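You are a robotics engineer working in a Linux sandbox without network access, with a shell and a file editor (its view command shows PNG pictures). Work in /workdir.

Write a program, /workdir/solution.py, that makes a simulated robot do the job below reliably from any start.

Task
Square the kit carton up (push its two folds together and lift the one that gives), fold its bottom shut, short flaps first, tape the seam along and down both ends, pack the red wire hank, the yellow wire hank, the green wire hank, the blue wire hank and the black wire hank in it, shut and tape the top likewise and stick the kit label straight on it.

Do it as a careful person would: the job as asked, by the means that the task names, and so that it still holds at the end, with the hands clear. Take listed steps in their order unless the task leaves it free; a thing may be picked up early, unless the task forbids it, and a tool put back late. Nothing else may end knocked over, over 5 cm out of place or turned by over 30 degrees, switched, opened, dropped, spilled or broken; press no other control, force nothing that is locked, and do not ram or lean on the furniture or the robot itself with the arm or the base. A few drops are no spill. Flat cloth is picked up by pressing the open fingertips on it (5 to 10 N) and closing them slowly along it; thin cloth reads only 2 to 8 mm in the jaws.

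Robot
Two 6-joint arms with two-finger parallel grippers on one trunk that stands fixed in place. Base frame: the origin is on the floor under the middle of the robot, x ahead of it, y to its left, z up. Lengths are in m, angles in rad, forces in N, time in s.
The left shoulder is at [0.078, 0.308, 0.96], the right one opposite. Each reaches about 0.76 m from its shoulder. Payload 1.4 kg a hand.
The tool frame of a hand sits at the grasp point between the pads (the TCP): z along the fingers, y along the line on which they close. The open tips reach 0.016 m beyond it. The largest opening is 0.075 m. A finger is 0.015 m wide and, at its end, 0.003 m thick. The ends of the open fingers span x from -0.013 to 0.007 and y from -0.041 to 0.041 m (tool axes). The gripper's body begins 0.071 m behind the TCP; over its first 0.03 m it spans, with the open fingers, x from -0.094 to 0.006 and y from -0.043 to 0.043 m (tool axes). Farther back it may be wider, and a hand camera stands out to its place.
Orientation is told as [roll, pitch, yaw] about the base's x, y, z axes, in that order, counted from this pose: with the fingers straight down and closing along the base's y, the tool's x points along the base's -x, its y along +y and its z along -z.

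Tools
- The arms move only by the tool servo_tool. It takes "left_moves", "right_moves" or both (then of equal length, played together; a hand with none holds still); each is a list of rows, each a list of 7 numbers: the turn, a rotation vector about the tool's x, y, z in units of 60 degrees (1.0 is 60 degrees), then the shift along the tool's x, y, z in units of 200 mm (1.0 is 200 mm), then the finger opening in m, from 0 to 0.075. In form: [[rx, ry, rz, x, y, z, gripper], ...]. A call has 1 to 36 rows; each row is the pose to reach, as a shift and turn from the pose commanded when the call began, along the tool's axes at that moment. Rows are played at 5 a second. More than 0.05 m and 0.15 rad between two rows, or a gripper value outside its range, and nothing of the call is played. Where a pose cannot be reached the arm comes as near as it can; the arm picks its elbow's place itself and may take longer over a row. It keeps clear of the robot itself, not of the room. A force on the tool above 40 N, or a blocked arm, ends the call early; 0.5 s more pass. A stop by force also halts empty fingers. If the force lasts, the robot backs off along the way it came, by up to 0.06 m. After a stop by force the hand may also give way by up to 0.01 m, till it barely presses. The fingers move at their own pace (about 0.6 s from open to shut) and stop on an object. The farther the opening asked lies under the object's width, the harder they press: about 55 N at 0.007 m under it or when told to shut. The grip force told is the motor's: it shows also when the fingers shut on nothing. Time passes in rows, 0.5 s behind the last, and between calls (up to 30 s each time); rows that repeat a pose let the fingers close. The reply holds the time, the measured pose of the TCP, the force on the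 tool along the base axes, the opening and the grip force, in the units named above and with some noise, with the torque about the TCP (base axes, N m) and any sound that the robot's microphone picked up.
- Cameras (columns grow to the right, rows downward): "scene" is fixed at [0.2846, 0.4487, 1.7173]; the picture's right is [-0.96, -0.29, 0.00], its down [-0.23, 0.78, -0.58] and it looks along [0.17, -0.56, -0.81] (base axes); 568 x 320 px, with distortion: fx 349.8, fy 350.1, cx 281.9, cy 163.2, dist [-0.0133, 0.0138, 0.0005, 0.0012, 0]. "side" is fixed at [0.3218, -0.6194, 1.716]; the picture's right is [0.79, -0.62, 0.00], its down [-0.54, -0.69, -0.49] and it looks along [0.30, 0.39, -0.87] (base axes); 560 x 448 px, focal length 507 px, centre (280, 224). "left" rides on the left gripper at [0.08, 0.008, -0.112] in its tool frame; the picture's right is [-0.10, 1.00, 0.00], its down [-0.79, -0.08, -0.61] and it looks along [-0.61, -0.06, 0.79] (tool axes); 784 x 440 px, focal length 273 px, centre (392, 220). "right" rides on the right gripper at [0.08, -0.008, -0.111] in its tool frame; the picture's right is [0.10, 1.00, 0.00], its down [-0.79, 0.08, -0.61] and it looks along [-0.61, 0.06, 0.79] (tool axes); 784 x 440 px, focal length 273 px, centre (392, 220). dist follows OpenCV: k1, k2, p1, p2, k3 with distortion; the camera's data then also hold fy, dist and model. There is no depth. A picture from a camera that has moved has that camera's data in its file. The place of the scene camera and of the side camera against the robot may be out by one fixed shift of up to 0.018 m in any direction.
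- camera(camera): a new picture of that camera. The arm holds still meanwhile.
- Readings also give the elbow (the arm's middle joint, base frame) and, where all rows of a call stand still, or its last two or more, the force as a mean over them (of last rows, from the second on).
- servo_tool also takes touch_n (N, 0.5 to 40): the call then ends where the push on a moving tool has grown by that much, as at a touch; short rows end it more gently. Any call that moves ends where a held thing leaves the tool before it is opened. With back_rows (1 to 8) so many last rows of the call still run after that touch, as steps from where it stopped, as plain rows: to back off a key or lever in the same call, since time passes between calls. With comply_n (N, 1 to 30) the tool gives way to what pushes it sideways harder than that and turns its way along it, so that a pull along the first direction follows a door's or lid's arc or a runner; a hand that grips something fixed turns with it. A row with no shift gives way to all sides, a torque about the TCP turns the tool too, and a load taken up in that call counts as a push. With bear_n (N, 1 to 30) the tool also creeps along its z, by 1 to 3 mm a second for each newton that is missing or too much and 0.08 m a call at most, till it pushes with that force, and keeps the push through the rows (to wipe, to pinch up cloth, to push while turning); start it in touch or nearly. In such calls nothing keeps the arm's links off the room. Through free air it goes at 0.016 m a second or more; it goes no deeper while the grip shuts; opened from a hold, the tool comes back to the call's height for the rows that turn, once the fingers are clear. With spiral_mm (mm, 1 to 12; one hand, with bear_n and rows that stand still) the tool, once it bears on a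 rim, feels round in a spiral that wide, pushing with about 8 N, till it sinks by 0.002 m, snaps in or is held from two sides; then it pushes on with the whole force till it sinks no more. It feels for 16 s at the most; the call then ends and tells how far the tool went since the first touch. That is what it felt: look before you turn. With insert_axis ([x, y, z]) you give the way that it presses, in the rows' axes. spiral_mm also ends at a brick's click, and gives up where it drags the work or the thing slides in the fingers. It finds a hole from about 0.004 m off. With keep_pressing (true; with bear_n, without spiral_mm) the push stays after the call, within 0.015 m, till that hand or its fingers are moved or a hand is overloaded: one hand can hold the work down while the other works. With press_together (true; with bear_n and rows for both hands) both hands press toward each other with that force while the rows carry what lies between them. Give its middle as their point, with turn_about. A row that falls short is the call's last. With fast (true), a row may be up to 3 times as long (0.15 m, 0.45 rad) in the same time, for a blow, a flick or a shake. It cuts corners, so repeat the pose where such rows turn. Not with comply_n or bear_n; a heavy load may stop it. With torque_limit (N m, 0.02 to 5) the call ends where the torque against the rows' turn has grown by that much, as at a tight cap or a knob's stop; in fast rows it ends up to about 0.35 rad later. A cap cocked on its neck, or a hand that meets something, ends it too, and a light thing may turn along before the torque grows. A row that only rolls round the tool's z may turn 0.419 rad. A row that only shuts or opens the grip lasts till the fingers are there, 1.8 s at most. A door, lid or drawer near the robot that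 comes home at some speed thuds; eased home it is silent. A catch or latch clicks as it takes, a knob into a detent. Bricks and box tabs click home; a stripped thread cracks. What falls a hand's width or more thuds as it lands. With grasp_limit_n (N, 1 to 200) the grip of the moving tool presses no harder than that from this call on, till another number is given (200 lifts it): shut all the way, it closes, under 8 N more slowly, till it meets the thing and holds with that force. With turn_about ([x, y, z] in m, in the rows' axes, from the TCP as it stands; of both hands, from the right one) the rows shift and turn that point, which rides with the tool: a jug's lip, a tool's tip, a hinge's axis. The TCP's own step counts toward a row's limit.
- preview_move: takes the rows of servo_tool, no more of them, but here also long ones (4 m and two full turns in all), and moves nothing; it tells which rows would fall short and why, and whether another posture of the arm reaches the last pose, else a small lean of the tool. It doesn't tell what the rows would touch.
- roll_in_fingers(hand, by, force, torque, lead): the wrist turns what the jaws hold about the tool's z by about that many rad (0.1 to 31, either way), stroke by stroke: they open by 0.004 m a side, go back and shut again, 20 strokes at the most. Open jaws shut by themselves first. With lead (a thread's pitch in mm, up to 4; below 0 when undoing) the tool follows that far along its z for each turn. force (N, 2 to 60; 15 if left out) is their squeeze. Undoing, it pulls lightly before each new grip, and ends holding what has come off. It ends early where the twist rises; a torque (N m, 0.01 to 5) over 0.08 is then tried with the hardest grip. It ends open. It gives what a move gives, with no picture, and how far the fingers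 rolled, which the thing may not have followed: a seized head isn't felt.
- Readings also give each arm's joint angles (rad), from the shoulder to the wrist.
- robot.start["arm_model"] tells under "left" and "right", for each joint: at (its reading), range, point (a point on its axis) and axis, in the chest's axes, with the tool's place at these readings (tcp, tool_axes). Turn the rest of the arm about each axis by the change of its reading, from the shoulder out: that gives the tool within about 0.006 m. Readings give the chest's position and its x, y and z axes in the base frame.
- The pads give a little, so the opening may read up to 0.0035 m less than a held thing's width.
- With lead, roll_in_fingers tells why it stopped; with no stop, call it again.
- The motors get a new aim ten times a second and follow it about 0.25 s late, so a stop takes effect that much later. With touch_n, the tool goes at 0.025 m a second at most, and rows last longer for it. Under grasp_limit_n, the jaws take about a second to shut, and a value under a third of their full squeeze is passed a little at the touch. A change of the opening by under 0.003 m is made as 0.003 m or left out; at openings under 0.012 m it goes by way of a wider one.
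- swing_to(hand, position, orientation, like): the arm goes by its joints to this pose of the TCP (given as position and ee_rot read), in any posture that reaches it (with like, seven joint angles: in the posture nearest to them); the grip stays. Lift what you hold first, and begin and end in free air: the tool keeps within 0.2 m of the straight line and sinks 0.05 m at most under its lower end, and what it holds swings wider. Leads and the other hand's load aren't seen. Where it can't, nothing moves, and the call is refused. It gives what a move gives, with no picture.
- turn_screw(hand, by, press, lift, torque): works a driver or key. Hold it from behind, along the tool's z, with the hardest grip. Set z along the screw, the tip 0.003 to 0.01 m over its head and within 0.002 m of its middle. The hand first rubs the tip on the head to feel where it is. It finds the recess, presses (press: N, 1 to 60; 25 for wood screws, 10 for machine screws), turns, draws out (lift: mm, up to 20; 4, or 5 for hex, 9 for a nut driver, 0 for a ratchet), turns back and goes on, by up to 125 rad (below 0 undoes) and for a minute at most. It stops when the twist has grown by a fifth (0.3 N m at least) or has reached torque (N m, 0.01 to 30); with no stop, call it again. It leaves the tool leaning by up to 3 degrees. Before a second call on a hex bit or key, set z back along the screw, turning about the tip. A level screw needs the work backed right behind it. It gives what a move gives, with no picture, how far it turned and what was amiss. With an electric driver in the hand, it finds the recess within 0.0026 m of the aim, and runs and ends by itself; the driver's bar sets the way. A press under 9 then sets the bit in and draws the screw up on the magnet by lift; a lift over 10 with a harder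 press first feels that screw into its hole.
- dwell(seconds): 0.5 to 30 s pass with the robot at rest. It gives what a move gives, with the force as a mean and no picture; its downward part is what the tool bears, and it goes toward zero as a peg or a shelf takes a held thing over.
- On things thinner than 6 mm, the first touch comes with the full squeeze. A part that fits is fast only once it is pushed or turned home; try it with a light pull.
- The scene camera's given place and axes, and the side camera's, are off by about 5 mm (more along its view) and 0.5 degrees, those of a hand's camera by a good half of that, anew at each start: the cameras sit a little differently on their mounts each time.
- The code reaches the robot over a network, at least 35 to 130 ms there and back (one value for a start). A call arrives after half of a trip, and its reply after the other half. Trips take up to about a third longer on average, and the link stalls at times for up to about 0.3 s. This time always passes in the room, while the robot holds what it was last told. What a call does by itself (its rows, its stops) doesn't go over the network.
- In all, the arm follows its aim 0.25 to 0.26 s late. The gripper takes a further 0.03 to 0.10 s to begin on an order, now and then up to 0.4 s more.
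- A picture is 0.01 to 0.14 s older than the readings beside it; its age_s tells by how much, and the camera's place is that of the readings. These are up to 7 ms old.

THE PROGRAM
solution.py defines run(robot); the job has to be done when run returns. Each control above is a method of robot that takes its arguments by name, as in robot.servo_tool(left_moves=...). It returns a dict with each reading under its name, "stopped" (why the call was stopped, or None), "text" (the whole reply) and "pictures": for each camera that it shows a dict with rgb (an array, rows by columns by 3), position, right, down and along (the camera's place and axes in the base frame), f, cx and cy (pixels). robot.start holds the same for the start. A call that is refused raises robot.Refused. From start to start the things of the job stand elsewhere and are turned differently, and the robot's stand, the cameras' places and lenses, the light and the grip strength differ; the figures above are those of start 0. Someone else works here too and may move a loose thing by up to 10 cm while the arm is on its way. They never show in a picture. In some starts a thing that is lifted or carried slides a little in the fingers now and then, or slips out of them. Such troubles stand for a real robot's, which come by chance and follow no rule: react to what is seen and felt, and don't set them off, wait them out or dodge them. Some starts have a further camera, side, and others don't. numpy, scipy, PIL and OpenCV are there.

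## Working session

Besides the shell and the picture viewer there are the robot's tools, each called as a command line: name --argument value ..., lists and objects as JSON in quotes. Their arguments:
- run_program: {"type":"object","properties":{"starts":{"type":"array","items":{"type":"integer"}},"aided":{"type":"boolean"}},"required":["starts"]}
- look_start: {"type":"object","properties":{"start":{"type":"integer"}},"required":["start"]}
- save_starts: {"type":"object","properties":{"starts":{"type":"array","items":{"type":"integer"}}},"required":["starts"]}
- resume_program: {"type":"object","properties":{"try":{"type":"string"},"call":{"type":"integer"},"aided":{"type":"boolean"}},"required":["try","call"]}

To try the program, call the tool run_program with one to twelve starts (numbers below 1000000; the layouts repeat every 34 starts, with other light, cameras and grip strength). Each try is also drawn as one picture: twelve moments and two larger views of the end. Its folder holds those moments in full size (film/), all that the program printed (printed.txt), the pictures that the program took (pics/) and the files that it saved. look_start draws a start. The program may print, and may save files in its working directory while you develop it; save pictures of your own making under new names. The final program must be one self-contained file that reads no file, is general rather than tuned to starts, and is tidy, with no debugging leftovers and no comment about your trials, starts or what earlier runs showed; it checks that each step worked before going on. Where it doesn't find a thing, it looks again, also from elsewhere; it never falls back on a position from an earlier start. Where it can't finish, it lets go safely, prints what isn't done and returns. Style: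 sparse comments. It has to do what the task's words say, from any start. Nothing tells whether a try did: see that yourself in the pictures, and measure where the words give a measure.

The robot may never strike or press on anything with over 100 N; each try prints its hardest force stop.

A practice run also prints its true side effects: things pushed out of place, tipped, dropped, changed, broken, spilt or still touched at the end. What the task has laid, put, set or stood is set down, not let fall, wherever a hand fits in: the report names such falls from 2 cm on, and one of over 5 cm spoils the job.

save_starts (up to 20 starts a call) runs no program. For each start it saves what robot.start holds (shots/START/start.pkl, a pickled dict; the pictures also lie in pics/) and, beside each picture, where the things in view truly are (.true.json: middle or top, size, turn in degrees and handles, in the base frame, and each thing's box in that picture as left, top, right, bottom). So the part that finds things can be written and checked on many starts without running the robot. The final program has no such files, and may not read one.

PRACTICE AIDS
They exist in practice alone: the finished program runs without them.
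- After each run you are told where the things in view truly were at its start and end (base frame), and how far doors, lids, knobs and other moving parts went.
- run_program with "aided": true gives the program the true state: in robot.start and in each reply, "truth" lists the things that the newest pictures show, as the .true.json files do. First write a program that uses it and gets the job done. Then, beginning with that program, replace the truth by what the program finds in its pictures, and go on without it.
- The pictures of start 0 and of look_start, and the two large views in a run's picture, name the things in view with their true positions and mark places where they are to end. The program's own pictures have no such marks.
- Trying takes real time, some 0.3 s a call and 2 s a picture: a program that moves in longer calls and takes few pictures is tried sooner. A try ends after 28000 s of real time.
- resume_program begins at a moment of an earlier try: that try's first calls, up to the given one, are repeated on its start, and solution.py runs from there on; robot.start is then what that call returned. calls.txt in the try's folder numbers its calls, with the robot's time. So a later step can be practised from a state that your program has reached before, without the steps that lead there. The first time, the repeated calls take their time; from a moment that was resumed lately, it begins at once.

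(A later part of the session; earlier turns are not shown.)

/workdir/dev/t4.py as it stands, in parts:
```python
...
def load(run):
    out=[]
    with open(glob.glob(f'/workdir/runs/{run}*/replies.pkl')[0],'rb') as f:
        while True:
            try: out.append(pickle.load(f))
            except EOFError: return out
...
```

View /workdir/out/a.png

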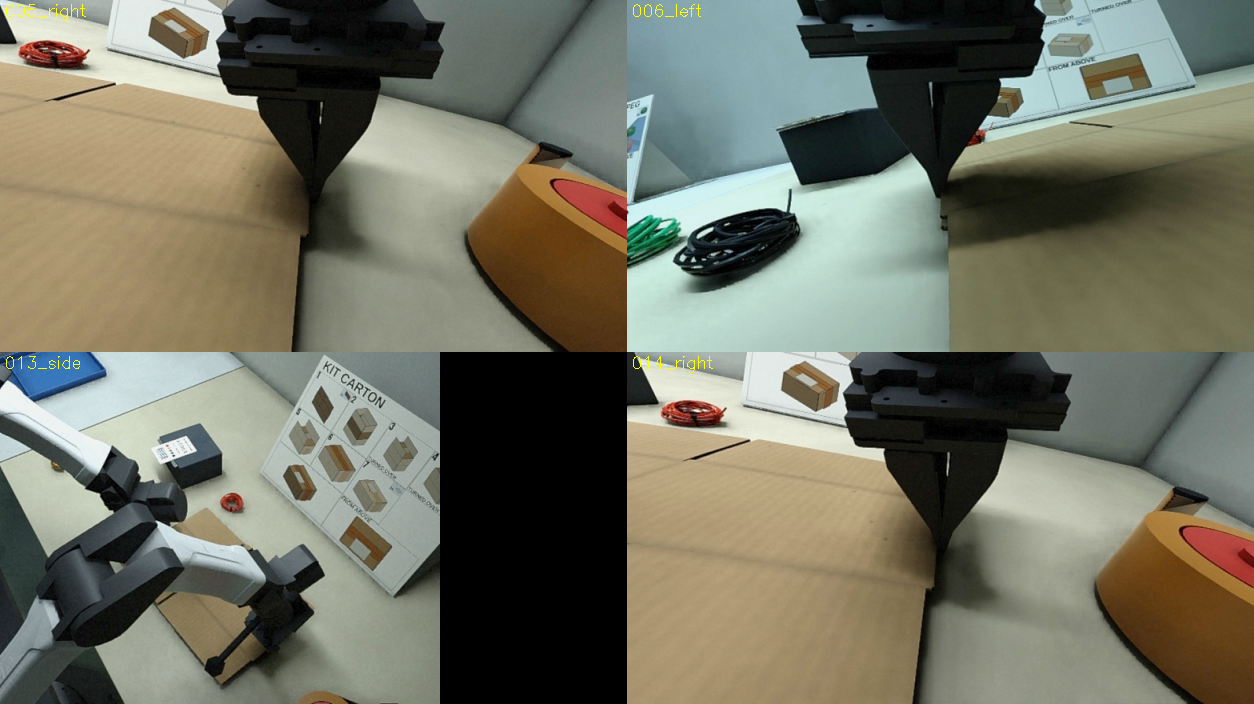

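```bash
cd /workdir; ls; ls dev runs; cat dev/kin.py dev/motion.py
```

```text
dev
out
pics
runs
shots
solution.py
start0
dev:
__pycache__
ba_gun.py
harness.py
kin.py
ls.py
motion.py
ortho.py
sheet.py
t1.py
t2.py
t3.py
t4.py
t5.py
t6.py

runs:
003_start0
004_start30
005_start9
006_start9
007_start20
008_start20
009_start20
010_start20
011_start20
import numpy as np
from scipy.spatial.transform import Rotation

X, Y, Z = np.eye(3)
DOWN = np.diag([-1.0, 1.0, -1.0])
TABLE = 0.74
SIDES = {'left': 1, 'right': -1}
UPPER, FORE, FORE_BEND, WRIST = 0.264, 0.25224, 0.24017, 0.074
WRIST_TO_TCP = np.array([0.044, 0.0, 0.1663])
Q_LOW = np.array([-2.58, -1.536, 0.035, -1.536, -1.536, -2.06])
Q_HIGH = np.array([2.58, 2.059, 3.054, 1.536, 1.536, 2.06])


def vec(*a):
    return np.array(a, float)


def norm(v):
    return float(np.linalg.norm(v))


def unit(v):
    return np.asarray(v, float) / (norm(v) + 1e-12)


def wrap(a):
    return (a + np.pi) % (2 * np.pi) - np.pi


def turn(axis, angle):
    x, y, z = unit(axis)
    k = np.array([[0, -z, y], [z, 0, -x], [-y, x, 0]])
    return np.eye(3) + np.sin(angle) * k + (1 - np.cos(angle)) * k @ k


def exp_rot(rv):
    return turn(rv, norm(rv))


def log_rot(R):
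    return Rotation.from_matrix(R).as_rotvec()


def from_rpy(rpy):
    return Rotation.from_euler('xyz', rpy).as_matrix() @ DOWN


def to_rpy(R):
    return Rotation.from_matrix(R @ DOWN).as_euler('xyz')


def tool_axes(z, y=None, x=None):
    z = unit(z)
    if y is None:
        y = np.cross(z, x)
    y = unit(y - z * np.dot(y, z))
    return np.column_stack([np.cross(y, z), y, z])


def joints_read(side, reading):
    q = np.delete(np.array(reading, float), 2)
    q[4] -= np.pi / 2
    return q * vec(-1, 1, 1, 1, -1, -1) if side == 'left' else q


def joints_told(side, q):
    q = q * vec(-1, 1, 1, 1, -1, -1) if side == 'left' else np.array(q)
    q[4] += np.pi / 2
    return np.insert(q, 2, 0.0).tolist()


def chain(side, q):
    """Shoulder, elbow, two wrist points, the TCP and the tool's axes."""
    out = vec(np.cos(q[0]), np.sin(q[0]), 0)
    pts = [vec(0.06, 0.3 * SIDES[side], 0.96) + 0.02 * out]
    pitch = q[1] + q[2] + q[3]
    for length, a in ((UPPER, q[1]), (FORE, q[1] + q[2] - FORE_BEND), (WRIST, pitch)):
        pts.append(pts[-1] + length * (np.sin(a) * out + np.cos(a) * Z))
    R = turn(Z, q[0]) @ turn(Y, pitch) @ turn(X, q[4]) @ turn(Z, q[5])
    return pts + [pts[-1] + R @ WRIST_TO_TCP], R


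def ik(side, p, R):
    """Joint angles and their least distance from a limit (below 0: out of reach)."""
    w = p - R @ WRIST_TO_TCP - vec(0.06, 0.3 * SIDES[side], 0.96)
    yaw = np.arctan2(w[1], w[0])
    M = turn(Z, -yaw) @ R
    pitch = np.arctan2(M[0, 2], M[2, 2]) % (2 * np.pi)
    r = np.hypot(w[0], w[1]) - 0.02 - WRIST * np.sin(pitch)
    h = w[2] - WRIST * np.cos(pitch)
    d = np.hypot(r, h)
    bend = np.arccos(np.clip((d * d - UPPER ** 2 - FORE ** 2) / (2 * UPPER * FORE), -1, 1))
    q1 = np.arctan2(r, h) - np.arctan2(FORE * np.sin(bend), UPPER + FORE * np.cos(bend))
    q2 = bend + FORE_BEND
    q = vec(yaw, q1, q2, wrap(pitch - q1 - q2), -np.arcsin(np.clip(M[1, 2], -1, 1)),
            np.arctan2(M[1, 0], M[1, 1]))
    return q, min((q - Q_LOW).min(), (Q_HIGH - q).min(), 8 * (UPPER + FORE - d))


def jacobian(side, q):
    pts, R = chain(side, q)
    across = vec(-np.sin(q[0]), np.cos(q[0]), 0)
    axes = [Z, across, across, across, (R @ turn(Z, -q[5]))[:, 0], R[:, 2]]
    pivots = [vec(0.06, 0.3 * SIDES[side], 0), *pts[:4], pts[3]]
    return np.array([[*np.cross(a, pts[4] - c), *a] for a, c in zip(axes, pivots)]).T
from kin import *

FRICTION_UP = vec(0.008, 0.018, 0.015, 0.020, 0.018, 0.013)
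FRICTION_DOWN = vec(-0.007, -0.032, -0.017, -0.021, -0.018, -0.012)
STIFFNESS = vec(80, 80, 80, 10, 10, 10)
OPEN = 0.075


class Failed(Exception):
    pass


class Hand:
    """One arm: its goal (p, R, g), the joint command that makes up for friction and load, and the readings."""

    def __init__(self, side, reply):
        self.side = side
        self.g = OPEN
        self.weight = None
        self.read(reply)
        self.resync()

    def read(self, reply):
        s = self.side
        self.pos = np.array(reply[s + '_position'], float)
        self.rot = from_rpy(reply[s + '_ee_rot'])
        self.q = ik(s, self.pos, self.rot)[0]
        self.force = np.array(reply.get(s + '_mean force', reply[s + '_wrist_force']), float)
        self.opening = reply[s + '_opening']

    def resync(self):
        self.p, self.R = self.pos, self.rot
        self.goal, self.command = self.q.copy(), self.q.copy()
        self.slack, self.trim = np.zeros(6), np.zeros(6)

    def sag(self, q, push=None):
        """Joint offsets that carry what the hand holds and give a push at the TCP."""
        wrench = np.zeros(6)
        if self.weight:
            newtons, centre = self.weight
            wrench += np.r_[newtons * Z, np.cross(chain(self.side, q)[1] @ centre, newtons * Z)]
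        if push is not None:
            wrench[:len(push)] += push
        return jacobian(self.side, q).T @ wrench / STIFFNESS


def blend(a, b, t):
    return (a[0] + (b[0] - a[0]) * t, a[1] @ exp_rot(log_rot(a[1].T @ b[1]) * t), b[2])


def tcp(side, q):
    pts, R = chain(side, q)
    return pts[4], R


class Rig:
    def __init__(self, robot):
        self.robot = robot
        self.left, self.right = Hand('left', robot.start), Hand('right', robot.start)

    def call(self, name, **args):
        reply = getattr(self.robot, name)(**args)
        if 'left_position' in reply:
            self.left.read(reply)
            self.right.read(reply)
        return reply

    def picture(self, camera):
        return self.call('camera', camera=camera)['pictures'][camera]

    def play(self, plans, **options):
        """plans: {hand: [(joint command, opening), ...]}. True if all of it was played."""
        rows = {h: [] for h in plans}
        last = {h: h.command for h in plans}
        for i in range(len(next(iter(plans.values())))):
            aim = {h: np.clip(plan[i][0], Q_LOW + 0.01, Q_HIGH - 0.01) for h, plan in plans.items()}
            ends = [(tcp(h.side, last[h]), tcp(h.side, aim[h])) for h in plans]
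            n = int(max(max(norm(b[0] - a[0]) / 0.046, norm(log_rot(a[1].T @ b[1])) / 0.14) for a, b in ends)) + 1
            for h in plans:
                rows[h] += [(last[h] + (aim[h] - last[h]) * (k + 1) / n, plans[h][i][1]) for k in range(n)]
            last = aim
        total = len(next(iter(rows.values())))
        size = int(np.ceil(total / np.ceil(total / 36)))
        for first in range(0, total, size):
            moves = {}
            for h in plans:
                p0, R0 = tcp(h.side, h.command)
                poses = [(*tcp(h.side, q), g) for q, g in rows[h][first:first + size]]
                moves[h.side + '_moves'] = [[*(log_rot(R0.T @ R) * 3 / np.pi).tolist(), *(R0.T @ (p - p0) * 5).tolist(),
                                             float(g)] for p, R, g in poses]
            reply = self.call('servo_tool', **moves, **options)
            for h in plans:
                h.command, h.g = rows[h][first:first + size][-1]
            if reply['stopped'] or 'out of reach' in reply['text']:
                for h in plans:
                    h.resync()
                return False
        return True

    def move(self, paths, step=0.03, swing=0.12, hold=1, push=None, **options):
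        """paths: {hand: [(p, R, g), ...]}, played together; None keeps a value."""
        poses = {h: [(h.p, h.R, h.g)] for h in paths}
        for i in range(max(map(len, paths.values()))):
            legs = {}
            for h, path in paths.items():
                a = poses[h][-1]
                b = path[i] if i < len(path) else a
                legs[h] = a, tuple(old if new is None else new for old, new in zip(a, b))
            n = max(max(norm(b[0] - a[0]) / step, norm(log_rot(a[1].T @ b[1])) / swing) for a, b in legs.values())
            n = max(1, int(np.ceil(n - 1e-6)))
            for h, (a, b) in legs.items():
                poses[h] += [blend(a, b, (k + 1) / n) for k in range(n)]
        solved = {h: [ik(h.side, p, R) for p, R, g in v[1:]] for h, v in poses.items()}
        for h, v in solved.items():
            worst = int(np.argmin([margin for q, margin in v]))
            if v[worst][1] < -0.03:
                raise Failed(f'the {h.side} hand cannot reach {poses[h][worst + 1][0].round(3)} {v[worst][0].round(2)}')
        plans = {}
        for h, v in solved.items():
            plans[h] = []
            for (q, margin), (p, R, g) in zip(v, poses[h][1:]):
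                h.slack = np.clip(h.slack + 5 * (q - h.goal), FRICTION_DOWN, FRICTION_UP)
                h.goal, h.p, h.R = q, p, R
                plans[h].append((q + h.slack + h.trim + h.sag(q, (push or {}).get(h)), g))
            plans[h] += plans[h][-1:] * hold
        return self.play(plans, **options)

    def go(self, hand, p=None, R=None, g=None, push=None, **options):
        return self.move({hand: [(None if p is None else np.array(p, float), R, g)]}, push={hand: push}, **options)

    def settle(self, *hands, tol=0.002, tries=3):
        """In free air, correct the command till the readings meet the goal."""
        for _ in range(tries):
            plans = {}
            for h in hands:
                if norm(h.pos - h.p) > tol or norm(log_rot(h.rot.T @ h.R)) > 8 * tol:
                    miss = h.goal - h.q
                    lead = h.command - h.q - h.sag(h.goal)
                    lead = np.where(miss > 0.002, np.maximum(lead, h.trim + 0.8 * FRICTION_UP), lead)
                    lead = np.where(miss < -0.002, np.minimum(lead, h.trim + 0.8 * FRICTION_DOWN), lead)
                    h.slack = np.clip(lead - h.trim, FRICTION_DOWN, FRICTION_UP)
                    h.trim = np.clip(lead - h.slack, -0.06, 0.06)
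                    plans[h] = [(h.goal + h.slack + h.trim + h.sag(h.goal), h.g)] * 2
            if not plans:
                return
            self.play(plans)

    def swing(self, hand, p, R):
        reply = self.call('swing_to', hand=hand.side, position=[float(v) for v in p], orientation=to_rpy(R).tolist())
        hand.resync()
        if not reply['stopped']:
            hand.p, hand.R = np.array(p, float), R
            hand.goal = hand.command = ik(hand.side, hand.p, R)[0]
```

```bash
cd /workdir; cat dev/harness.py; cat solution.py; cat dev/sheet.py
```

```text
"""Development only: logging, checkpoints."""
import pickle,time,os,glob,json
from motion import *
np.set_printoptions(precision=3,suppress=True,linewidth=200)
STD={'stopped','text','time_s','chest position','chest axes','truth','pictures','taken'}
def short(n): return ''.join(w[0] for w in n.replace('kit carton ','').replace('back','Kack').split()).upper()
def truth_line(tr):
    out=[];ang=[]
    for t in tr or []:
        if t['name']=='kit carton': out.append(f"C{t['centre']} yaw{t.get('yaw')} tilt{t.get('tilt')}")
        elif 'now' in t: ang.append(f"{short(t['name'])}={t['now']:.0f}") if abs(t['now'])>=0.5 and short(t['name']) not in('KW',) else 0
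    return ' '.join(out+sorted(ang))
class Log:
    def __init__(s,robot,n=0):
        s.r=robot;s.start=robot.start;s.Refused=robot.Refused;s.n=n;s.truth=robot.start.get('truth');s.last='';s.rig=None;s.quiet=False
        s.f=open('replies.pkl','wb')
    def __getattr__(s,name):
        def f(**k):
            t=time.time(); s.n+=1
            try: r=getattr(s.r,name)(**k)
            except s.Refused as e:
                print(f'#{s.n} {name} REFUSED',e); raise
            pickle.dump((s.n,name,k,{a:b for a,b in r.items() if a!='pictures'},s.rig and {h:dict(vars(getattr(s.rig,h))) for h in SIDES}),s.f); s.f.flush()
            if r.get('truth'): s.truth=r['truth']
            if name=='camera':
                p=r['pictures'][k['camera']]
                import cv2
                cv2.imwrite(f"c{s.n:03d}_{k['camera']}.jpg",p['rgb'][:,:,::-1],[1,97])
                pickle.dump({a:b for a,b in p.items() if a!='rgb'},open(f"c{s.n:03d}_{k['camera']}.pkl",'wb'))
                print(f"#{s.n} cam {k['camera']} ({time.time()-t:.1f}s)"); return r
            o=f"#{s.n} t{r.get('time_s')} "+('' if name=='servo_tool' else name)
            for h in SIDES:
                if h+'_moves' in k or k.get('hand')==h or name=='dwell':
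                    if h+'_position' not in r: continue
                    o+=f" {h[0].upper()}{np.array(r[h+'_position'])}{np.array(r[h+'_ee_rot']).round(2)} F{np.array(r.get(h+'_mean force',r[h+'_wrist_force'])).round()} o{r[h+'_opening']}"
                    H=s.rig and getattr(s.rig,h)
                    if H and h+'_moves' in k:
                        P,R=H.p,H.R
                        o+=f" e{((np.array(r[h+'_position'])-P)*1000).round().astype(int)}{np.degrees(log_rot(from_rpy(r[h+'_ee_rot'])@R.T)).round().astype(int)}"
            ex={a:b for a,b in r.items() if a not in STD and not a.startswith(('left_','right_')) and 'joints allow' not in a}
            if r.get('stopped'): o+=f" STOP {r['stopped']}"
            if ex: o+=f" {ex}"
            tl=truth_line(r.get('truth'))
            if tl!=s.last: o+='\n      '+tl; s.last=tl
            import re
            print(re.sub(r'(?<=\S) +(?=[\d\]-])',' ',o).replace('[ ','['),flush=True); return r
        return f
def T(log,name):
    return [t for t in log.truth if t['name']==name]
def save(log,rig,**extra):
    d={h:vars(getattr(rig,h)) for h in SIDES}
    pickle.dump((log.n,d,extra),open(f'ck{log.n}.pkl','wb')); print('CHECKPOINT',log.n)
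def begin(robot,ck=None):
    import sys; sys.stdout=open('log.txt','w',buffering=1)
    log=Log(robot); rig=Rig(log); log.rig=rig; extra={}
    if ck:
        log.n,d,extra=pickle.load(open(glob.glob(f'/workdir/runs/{ck[0]}*/ck{ck[1]}.pkl')[0],'rb'))
        for h in SIDES:
            H=getattr(rig,h); vars(H).update(d[h])
    return log,rig,extra
def look_pose(side,target,along,dist,right=None):
    """tool pose whose camera looks along `along` at target (target seen in upper part of the picture)."""
    z=unit(along); R=tool_axes(z,y=np.cross(z,-X) if right is None else right)
    return np.array(target)-R@vec(0.08,0,-0.112)-dist*z,R
def view(side,target,az,el,dist,tilt=0.3,rolls=np.linspace(-3.1,3.1,32)):
    """camera at azimuth az, elevation el (deg) from the target"""
    az,el=np.radians([az,el]); d=-vec(np.cos(el)*np.cos(az),np.cos(el)*np.sin(az),np.sin(el))
    best=None
    for r in rolls:
        R=tool_axes(d,y=np.cross(d,Z+0.01*X))@turn(Z,r)@turn(Y,tilt)
        p=np.array(target)-d*dist-R@vec(0.08,0,-0.112)
        low=min((p+R@vec(*c))[2] for c in [(0,.04,.016),(0,-.04,.016),(-.094,.045,-.07),(-.094,-.045,-.07),(.1,0,-.11)])
        m=ik(side,p,R)[1]-0.05*abs(R[:,1]@Y-1)
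        if best is None or min(m,0.3)+min(0,low-0.82)*5>best[0]: best=(min(m,0.3)+min(0,low-0.82)*5,p,R,low)
    return best

def carton_truth(log):
    t=T(log,'kit carton')[0]; a=np.radians(t['yaw']); u=vec(np.cos(a),np.sin(a),0)
    return vec(*t['centre'][:2],TABLE),u,np.cross(Z,u)
def wall(log):
    for t in log.truth or []:
        if t['name'] in('kit carton left wall','kit carton right wall'): return t['now']
        if t['name']=='kit carton back wall': return 180-t['now']
    return -1
import sys; sys.path.insert(0,'/workdir/dev')
from harness import *
TIP=vec(-0.003,0,0.016)
def run(robot):
    log,rig,_=begin(robot,('010',2)); R=rig.right; L=rig.left
    c=vec(0.497,-0.132,0.74); a=np.radians(-83); u=vec(np.cos(a),np.sin(a),0); v=np.cross(Z,u)
    l0,r0=L.pos.copy(),R.pos.copy()
    rig.move({R:[(r0-0.03*u,None,None)]},push={R:-3*u-1*Z},step=0.005)
    rig.move({R:[(r0-0.045*u,None,None)]},push={R:-3*u-1*Z},step=0.005)
    rig.picture('right');rig.picture('left')
    save(log,rig)
    l0,r0=L.pos.copy(),R.pos.copy()
    for f in (8,12,16,20,23,26):
        rig.move({R:[(r0,None,None)],L:[(l0,None,None)]},push={R:-f*u-1*Z,L:(f-3)*u-5*Z},hold=2)
        if wall(log)>6 or norm(R.pos-r0)>0.03: break
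    rig.picture('side');rig.picture('right')
    save(log,rig)
import sys,cv2,numpy as np,glob,os
# sheet.py run cols scale n1 n2 ...   (hand pictures are turned upright)
run=sorted(glob.glob(f'/workdir/runs/{sys.argv[1]}*'))[-1]; cols=int(sys.argv[2]); sc=float(sys.argv[3])
sel=sys.argv[4:]
fs=sorted(glob.glob(run+'/c*.jpg'),key=lambda f:int(os.path.basename(f)[1:].split('_')[0]))
def ok(f):
    b=os.path.basename(f); n=int(b[1:].split('_')[0])
    cams=[s for s in sel if s.isalpha()]; nums=[s for s in sel if not s.isalpha()]
    if cams and not any(c in b for c in cams): return False
    if not nums: return True
    for s in nums:
        a=s.split('-')
        if int(a[0])<=n<=int(a[-1]): return True
ims=[]
for f in filter(ok,fs):
    im=cv2.imread(f)
    if 'left' in f or 'right' in f: im=im[::-1,::-1]
    m=np.percentile(im,97); im=(np.clip(im/max(m,60),0,1.1)**0.8*225).astype('u1')
    k=min(784/im.shape[1],440/im.shape[0])*sc
    im=cv2.resize(im,None,fx=k,fy=k,interpolation=cv2.INTER_AREA if k<1 else cv2.INTER_CUBIC)
    cv2.putText(im,os.path.basename(f)[1:-4],(4,16),0,0.55,(0,255,255),1); ims.append(im)
H=max(i.shape[0] for i in ims);W=max(i.shape[1] for i in ims)
ims=[cv2.copyMakeBorder(i,0,H-i.shape[0],0,W-i.shape[1],0) for i in ims]
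while len(ims)%cols: ims.append(ims[0]*0)
cv2.imwrite('/workdir/out/a.png',np.vstack([np.hstack(ims[i:i+cols]) for i in range(0,len(ims),cols)]))
print(run,len(ims))
```

```bash
cd /workdir; cat runs/011_start20/log.txt; python dev/sheet.py 011 2 1; cat shots/20/pics/*scene*.true.json | python -c "
import json,sys
d=json.load(sys.stdin)
for t in (d if isinstance(d,list) else d.get('truth',d)): print(t)
" | cut -c1-420
```

```text
#3 t7.3  R[0.519 -0.36 0.759][-0.18 -0.36 0.13] F[11. -4. -3.] o0.0 e[3 -2 2][-1 0 0]
      C[0.496, -0.12, 0.742] yaw-83.0 tilt0 LW=2 RW=2
#4 t8.8  R[0.516 -0.351 0.759][-0.2 -0.35 0.12] F[12. -7. -3.] o0.0 e[1 -9 2][-2 0 -1]
      C[0.496, -0.112, 0.742] yaw-84.0 tilt0 LW=2 RW=2
#5 cam right (1.2s)
#6 cam left (1.2s)
CHECKPOINT 6
#7 t10.6  L[0.47 -0.025 0.761][0.14 -0.64 0.12] F[-2. 7. 1.] o0.0 e[-2 -4 2][0 -1 0] R[0.516 -0.351 0.76 ][-0.17 -0.36 0.13] F[0. -6. -4.] o0.0 e[0 1 0][0 0 0]
#8 t11.8  L[0.47 -0.026 0.762][0.14 -0.63 0.12] F[-4. 11. 0.] o0.0 e[-2 -5 3][0 -1 0] R[0.514 -0.348 0.759][-0.16 -0.35 0.13] F[-0. -10. -4.] o0.0 e[-2 3 0][0 0 0]
      C[0.495, -0.112, 0.742] yaw-84.0 tilt0 LW=2 RW=2
#9 t13.5  L[0.47 -0.022 0.761][0.16 -0.63 0.11] F[-1. 11. 0.] o0.0 e[-2 -1 2][1 -1 0] R[0.513 -0.351 0.759][-0.16 -0.34 0.12] F[1. -13. -4.] o0.0 e[-3 0 0][0 1 0] STOP stopped in row 3 (left hand): the arm was blocked (hand on something outside); the commanded pose is now the measured one {'stops so far': 1, 'stopped in row 3 (left hand)': 'the arm was blocked (hand on something outside); the commanded pose is now the measured one'}
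      C[0.494, -0.111, 0.742] yaw-84.0 tilt0 LW=2 RW=2
#10 t15.3  L[0.47 -0.028 0.761][0.14 -0.64 0.11] F[-6. 18. 7.] o0.0 e[-2 -7 3][-1 0 0] R[0.51 -0.343 0.759][-0.14 -0.32 0.13] F[-8. -19. 3.] o0.0 e[-6 8 0][1 1 1] {'stops so far': 1}
#11 t16.6  L[0.47 -0.029 0.762][0.13 -0.64 0.11] F[-8. 23. 8.] o0.0 e[-2 -8 3][-1 0 -1] R[0.51 -0.343 0.759][-0.14 -0.32 0.13] F[-5. -22. 2.] o0.0 e[-5 9 -1][1 1 1] {'stops so far': 1}
#12 t18.3  L[0.469 -0.024 0.761][0.16 -0.63 0.1 ] F[-10. 26. 8.] o0.0 e[-2 -3 2][0 0 -1] R[0.511 -0.35 0.761][-0.16 -0.33 0.13] F[-7. -24. 2.] o0.0 e[-4 1 1][0 1 0] STOP stopped in row 3 (left hand): the arm was blocked (hand on something outside); the commanded pose is now the measured one {'stops so far': 2, 'stopped in row 3 (left hand)': 'the arm was blocked (hand on something outside); the commanded pose is now the measured one'}
#13 cam side (1.0s)
#14 cam right (0.9s)
CHECKPOINT 14
/workdir/runs/011_start20 4
time_s
things
```

View /workdir/out/a.png

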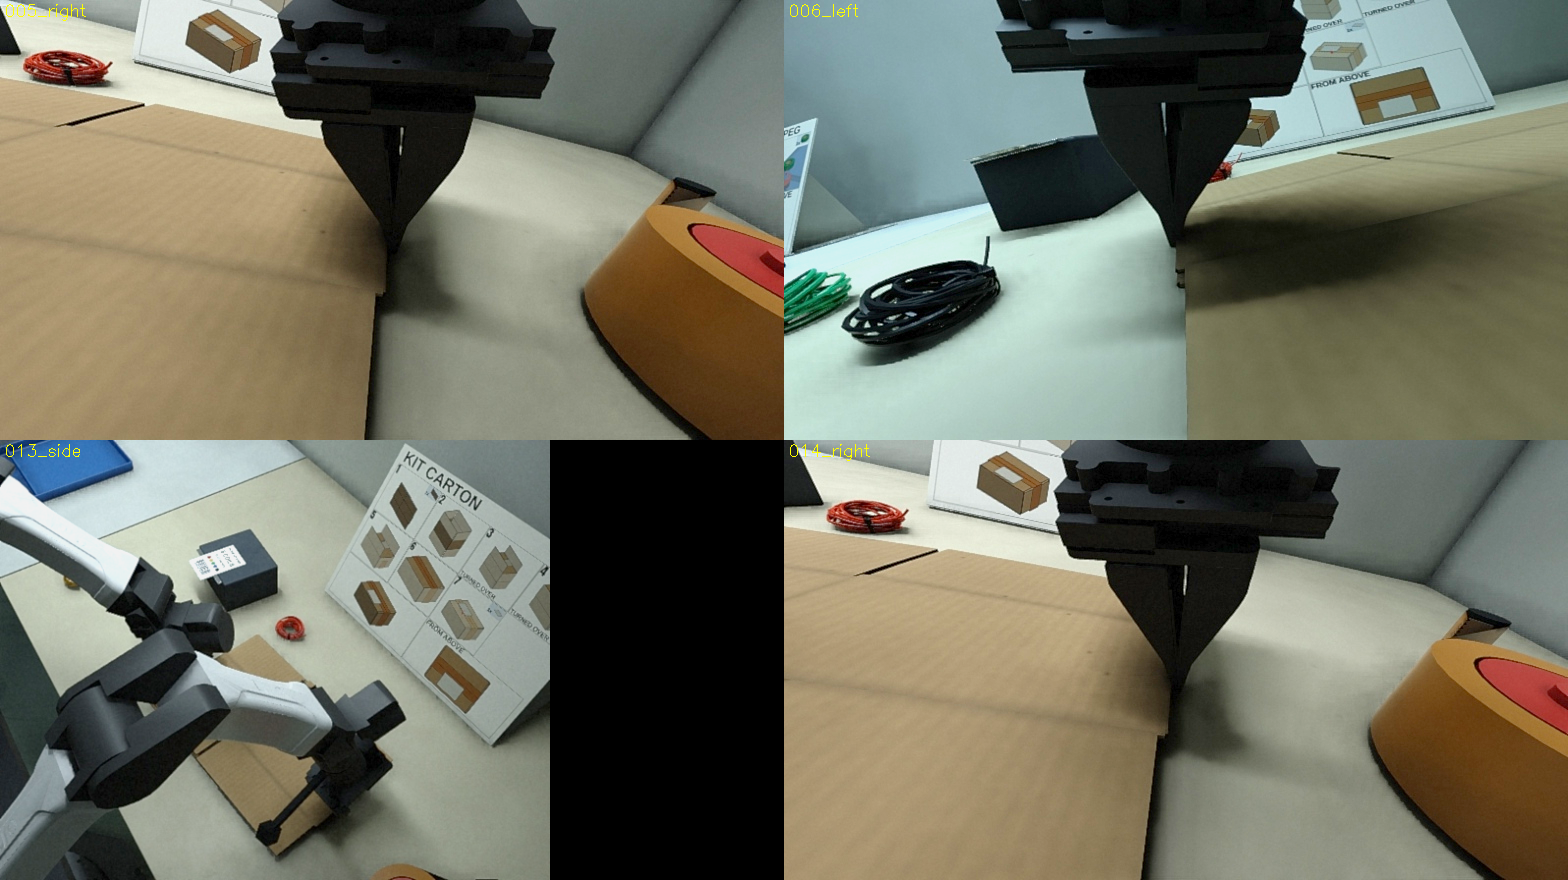

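```bash
cd /workdir; cat runs/008_start20/log.txt | cut -c1-260; cat runs/010_start20/log.txt | cut -c1-260; ls runs/008_start20 runs/008_start20/* | head -60; python - <<'E'
import json
d=json.load(open([f for f in __import__('glob').glob('shots/20/pics/*side*.true.json')][0]))
for t in d['things']: print({k:v for k,v in t.items() if k!='box'})
E
```

```text
#6 t8.3  R[0.524 -0.394 0.762][0.33 -0.38 0.12] F[-4. 2. -3.] o0.0 e[2 -1 5][0 -1 0]
      C[0.497, -0.132, 0.742] yaw-83.0 tilt0 LW=2 RW=2
#7 cam side (1.0s)
#8 t10.2  R[0.522 -0.383 0.758][0.3 -0.38 0.12] F[11. -7. -2.] o0.0 e[3 -9 2][-2 -1 -1]
      C[0.497, -0.132, 0.742] yaw-83.0 tilt0 LW=2
#9 t11.8  R[0.522 -0.368 0.758][0.27 -0.39 0.13] F[11. -7. -1.] o0.0 e[6 -15 2][-3 -1 -1]
      C[0.495, -0.125, 0.742] yaw-82.0 tilt0 LW=2
#10 t13.5  R[0.522 -0.356 0.759][0.25 -0.39 0.13] F[10. -9. -2.] o0.0 e[8 -23 2][-4 -2 -1]
      C[0.494, -0.115, 0.742] yaw-82.0 tilt0 LW=2
#11 t14.9  R[0.522 -0.354 0.759][0.2 -0.4 0.13] F[9. -10. -2.] o0.0 e[9 -36 2][-6 -3 -2]
      C[0.494, -0.114, 0.742] yaw-82.0 tilt0 LW=2
#12 cam right (1.3s)
CHECKPOINT 12
#13 t16.5  R[0.527 -0.355 0.771][0.22 -0.4 0.13] F[-4. -1. -4.] o0.0 e[9 -26 1][-5 -2 -2]
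      C[0.496, -0.114, 0.745] yaw-81.0 tilt2 LW=2 RW=2
#14 t17.7  R[0.526 -0.354 0.779][0.23 -0.39 0.13] F[1. -5. -5.] o0.0 e[8 -27 -6][-5 -2 -2]
      C[0.495, -0.114, 0.748] yaw-81.0 tilt3 LW=2 RW=2
#15 cam side (1.5s)
#16 t19.5  R[0.527 -0.351 0.809][0.22 -0.4 0.13] F[1. -8. -5.] o0.0 e[10 -32 -3][-6 -3 -2]
      C[0.496, -0.114, 0.756] yaw-81.0 tilt8 LW=2 RW=2
#17 t21.3  R[0.529 -0.343 0.838][0.18 -0.42 0.13] F[-0. -7. -4.] o0.0 e[14 -40 -2][-7 -4 -3]
      C[0.497, -0.112, 0.765] yaw-80.0 tilt13 LW=2 RW=2
#18 t23.3  R[0.537 -0.328 0.875][0.13 -0.46 0.14] F[1. -10. -2.] o0.0 e[25 -55 7][-10 -6 -4]
      C[0.5, -0.108, 0.776] yaw-79.0 tilt20 LW=2 RW=2
#19 cam side (1.4s)
#20 t25.5  R[0.539 -0.308 0.899][0.07 -0.49 0.13] F[11. -14. 5.] o0.0 e[32 -72 17][-12 -8 -6]
      C[0.506, -0.097, 0.783] yaw-79.0 tilt24 LW=2 RW=2
#21 t26.9  R[0.548 -0.296 0.908][0.04 -0.53 0.12] F[11. -16. 7.] o0.0 e[43 -80 23][-14 -11 -7]
      C[0.513, -0.09, 0.785] yaw-79.0 tilt26 LW=2 RW=2
#22 t28.5  R[0.552 -0.286 0.911][0.01 -0.56 0.12] F[13. -17. 7.] o0.0 e[50 -90 29][-15 -13 -8]
      C[0.518, -0.083, 0.786] yaw-78.0 tilt27 LW=2 RW=2
#23 cam side (1.4s)
CHECKPOINT 23
#24 t31.0  R[0.526 -0.307 0.887][0.21 -0.42 0.12] F[-9. -3. 0.] o0.0 e[14 -32 4][-6 -4 -3]
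      C[0.51, -0.086, 0.78] yaw-84.0 tilt23 LW=2 RW=2
#25 t34.6 dwell L[0.5 0.004 0.76 ][-0.49 -0.46 0.2 ] F[-5. 11. 14.] o0.0 R[0.526 -0.307 0.887][0.21 -0.42 0.12] F[-9. -3. 1.] o0.0
#26 t45.3 dwell L[0.5 0.004 0.76 ][-0.49 -0.46 0.2 ] F[-5. 11. 14.] o0.0 R[0.526 -0.307 0.887][0.22 -0.42 0.12] F[-8. -3. 1.] o0.0
#27 cam side (1.3s)
#28 cam right (0.9s)
#1 t3.7  L[0.469 -0.021 0.773][0.15 -0.61 0.12] F[1. -1. 4.] o0.0 e[-2 0 2][0 0 0] R[0.519 -0.387 0.775][-0.16 -0.35 0.12] F[0. -1. 3.] o0.0 e[-1 -2 2][0 0 0]
      C[0.497, -0.132, 0.742] yaw-83.0 tilt0 LW=2 RW=2
#2 t5.1  L[0.472 -0.022 0.759][0.15 -0.63 0.12] F[-2. 1. 10.] o0.0 e[0 -1 18][0 -1 0] R[0.52 -0.387 0.757][-0.16 -0.36 0.12] F[-2. 0. 10.] o0.0 e[1 -3 14][0 0 0]
CHECKPOINT 2
#3 t7.0  L[0.476 -0.033 0.765][0.14 -0.64 0.13] F[-9. 12. 2.] o0.0 e[3 0 6][0 -1 0] R[0.519 -0.382 0.76 ][-0.19 -0.35 0.12] F[10. -3. -3.] o0.0 e[0 -7 3][-1 0 0]
#4 t8.2  L[0.477 -0.064 0.773][0.05 -0.65 0.16] F[-9. 12. 4.] o0.0 e[3 -22 14][-4 -2 -1] R[0.519 -0.363 0.76 ][-0.17 -0.36 0.13] F[10. -4. -3.] o0.0 e[1 4 2][0 0 0]
      C[0.496, -0.123, 0.742] yaw-83.0 tilt0 LW=2 RW=2
#5 cam right (1.2s)
#6 cam left (1.0s)
CHECKPOINT 6
#7 t10.1  L[0.486 -0.123 0.802][-0.13 -0.68 0.26] F[-10. 14. 1.] o0.0 e[9 -59 29][-12 -6 -2] R[0.517 -0.341 0.76 ][-0.11 -0.35 0.13] F[1. -4. -3.] o0.0 e[-1 22 0][3 0 1]
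      C[0.495, -0.101, 0.742] yaw-83.0 tilt0 LW=2 RW=2
#8 t11.3  L[0.481 -0.143 0.807][-0.22 -0.66 0.29] F[-5. 8. 2.] o0.0 e[5 -80 34][-16 -6 -3] R[0.514 -0.318 0.759][-0.03 -0.34 0.13] F[1. -4. -3.] o0.0 e[-5 45 -1][7 1 3]
      C[0.495, -0.078, 0.742] yaw-84.0 tilt0 LW=2 RW=2
#9 t12.6  L[0.479 -0.174 0.821][-0.35 -0.66 0.34] F[-8. 11. 1.] o0.0 e[2 -110 48][-22 -7 -4] R[0.507 -0.292 0.759][0.06 -0.33 0.13] F[1. -3. -2.] o0.0 e[-12 71 -1][12 3 5]
      C[0.496, -0.051, 0.742] yaw-86.0 tilt0 LW=2 RW=2
#10 t13.8  L[0.477 -0.2 0.833][-0.48 -0.64 0.39] F[-5. 9. 0.] o0.0 e[0 -137 60][-27 -8 -6] R[0.5 -0.27 0.759][0.12 -0.31 0.14] F[4. -2. -2.] o0.0 e[-18 93 -1][15 4 7]
      C[0.495, -0.029, 0.742] yaw-88.0 tilt0 LW=2 RW=2
#11 t15.0  L[0.474 -0.221 0.846][-0.58 -0.63 0.42] F[-5. 7. -0.] o0.0 e[-3 -158 73][-32 -9 -8] R[0.495 -0.268 0.759][0.14 -0.29 0.14] F[2. -5. -1.] o0.0 e[-24 96 -1][16 6 6]
      C[0.494, -0.027, 0.742] yaw-89.0 tilt0 LW=2 RW=2
#12 t15.8  L[0.472 -0.237 0.855][-0.65 -0.62 0.44] F[4. -3. 0.] o0.0 e[-5 -173 82][-35 -10 -9] R[0.491 -0.266 0.759][0.15 -0.28 0.13] F[6. -8. -0.] o0.0 e[-27 98 -1][16 7 6] {'right hand out of reach, approached as far as the arm can': 'row 1 (row 1: the arm w
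      C[0.493, -0.025, 0.742] yaw-89.0 tilt0 RW=2
runs/008_start20/c007_side.jpg
runs/008_start20/c007_side.pkl
runs/008_start20/c012_right.jpg
runs/008_start20/c012_right.pkl
runs/008_start20/c015_side.jpg
runs/008_start20/c015_side.pkl
runs/008_start20/c019_side.jpg
runs/008_start20/c019_side.pkl
runs/008_start20/c023_side.jpg
runs/008_start20/c023_side.pkl
runs/008_start20/c027_side.jpg
runs/008_start20/c027_side.pkl
runs/008_start20/c028_right.jpg
runs/008_start20/c028_right.pkl
runs/008_start20/calls.txt
runs/008_start20/ck12.pkl
runs/008_start20/ck23.pkl
runs/008_start20/film.png
runs/008_start20/log.txt
runs/008_start20/printed.txt
runs/008_start20/replies.pkl
runs/008_start20/solution.py

runs/008_start20:
c007_side.jpg
c007_side.pkl
c012_right.jpg
c012_right.pkl
c015_side.jpg
c015_side.pkl
c019_side.jpg
c019_side.pkl
c023_side.jpg
c023_side.pkl
c027_side.jpg
c027_side.pkl
c028_right.jpg
c028_right.pkl
calls.txt
ck12.pkl
ck23.pkl
film
film.png
log.txt
pics
printed.txt
replies.pkl
solution.py

runs/008_start20/film:
00_0s.png
01_7s.png
02_7s.png
03_12s.png
04_18s.png
05_23s.png
06_23s.png
07_28s.png
08_35s.png
09_45s.png
{'name': 'kit carton', 'centre': [0.497, -0.132, 0.742], 'size': [0.2, 0.091, 0.004], 'yaw': -83.0, 'tilt': 0, 'foot_top_z': [0.74, 0.743]}
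{'name': 'wire hank', 'centre': [0.654, -0.028, 0.753], 'size': [0.05, 0.061, 0.026], 'yaw': -131.0, 'tilt': 0, 'foot_top_z': [0.74, 0.766]}
{'name': 'kit carton inside', 'top': [0.458, -0.137, 0.813], 'size': [0.188, 0.128], 'yaw': -83.0}
{'name': 'wire hank', 'centre': [0.385, 0.316, 0.753], 'size': [0.054, 0.059, 0.026], 'yaw': -86.0, 'tilt': 0, 'foot_top_z': [0.74, 0.766]}
{'name': 'wire hank', 'centre': [0.45, 0.219, 0.753], 'size': [0.065, 0.052, 0.026], 'yaw': 1.0, 'tilt': 0, 'foot_top_z': [0.74, 0.766]}
{'name': 'wire hank', 'centre': [0.305, -0.012, 0.753], 'size': [0.048, 0.068, 0.026], 'yaw': -104.0, 'tilt': 0, 'foot_top_z': [0.74, 0.766]}
{'name': 'wire hank', 'centre': [0.444, 0.095, 0.753], 'size': [0.065, 0.046, 0.026], 'yaw': 32.0, 'tilt': 0, 'foot_top_z': [0.74, 0.766]}
{'name': 'kit label', 'centre': [0.598, 0.134, 0.815], 'size': [0.056, 0.09, 0.0], 'yaw': -96.0, 'tilt': 0, 'foot_top_z': [0.814, 0.816]}
{'name': 'kit carton left bottom flap', 'centre': [0.416, -0.112, 0.748], 'handles': [[0.392, -0.137, 0.749]], 'moves': 'turns', 'axis': [0.13, -0.99, 0.03], 'pivot': [0.452, -0.107, 0.748], 'now': 0.0, 'shut_open': [90.0, 0.0]}
{'name': 'kit carton front bottom flap', 'centre': [0.416, -0.142, 0.742], 'handles': [[0.385, -0.113, 0.742]], 'moves': 'turns', 'axis': [-0.13, 0.99, 0.0], 'pivot': [0.452, -0.137, 0.742], 'now': 0.0, 'shut_open': [90.0, 0.0]}
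{'name': 'kit carton back bottom flap', 'centre': [0.434, -0.281, 0.751], 'handles': [[0.411, -0.316, 0.751]], 'moves': 'turns', 'axis': [0.13, -0.99, 0.0], 'pivot': [0.469, -0.276, 0.751], 'now': 0.0, 'shut_open': [90.0, 0.0]}
{'name': 'kit carton left wall', 'centre': [0.493, -0.102, 0.748], 'moves': 'turns', 'axis': [-0.99, -0.13, 0.0], 'pivot': [0.502, -0.171, 0.749], 'now': 2.0, 'shut_open': [90.0, 0.0]}
{'name': 'kit carton right bottom flap', 'centre': [0.442, -0.31, 0.744], 'handles': [[0.412, -0.291, 0.743]], 'moves': 'turns', 'axis': [-0.13, 0.99, -0.03], 'pivot': [0.477, -0.306, 0.744], 'now': -0.0, 'shut_open': [90.0, 0.0]}
{'name': 'kit carton back wall', 'centre': [0.515, -0.27, 0.751], 'moves': 'turns', 'axis': [-0.99, -0.13, 0.0], 'pivot': [0.527, -0.37, 0.749], 'now': 178.0, 'shut_open': [90.0, 0.0]}
{'name': 'kit carton right wall', 'centre': [0.518, -0.3, 0.744], 'moves': 'turns', 'axis': [-0.99, -0.13, 0.0], 'pivot': [0.51, -0.231, 0.743], 'now': 2.0, 'shut_open': [90.0, 0.0]}
{'name': 'kit carton left top flap', 'centre': [0.57, -0.092, 0.748], 'handles': [[0.597, -0.088, 0.748]], 'moves': 'turns', 'axis': [-0.13, 0.99, -0.03], 'pivot': [0.534, -0.096, 0.748], 'now': 0.0, 'shut_open': [90.0, 0.0]}
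```

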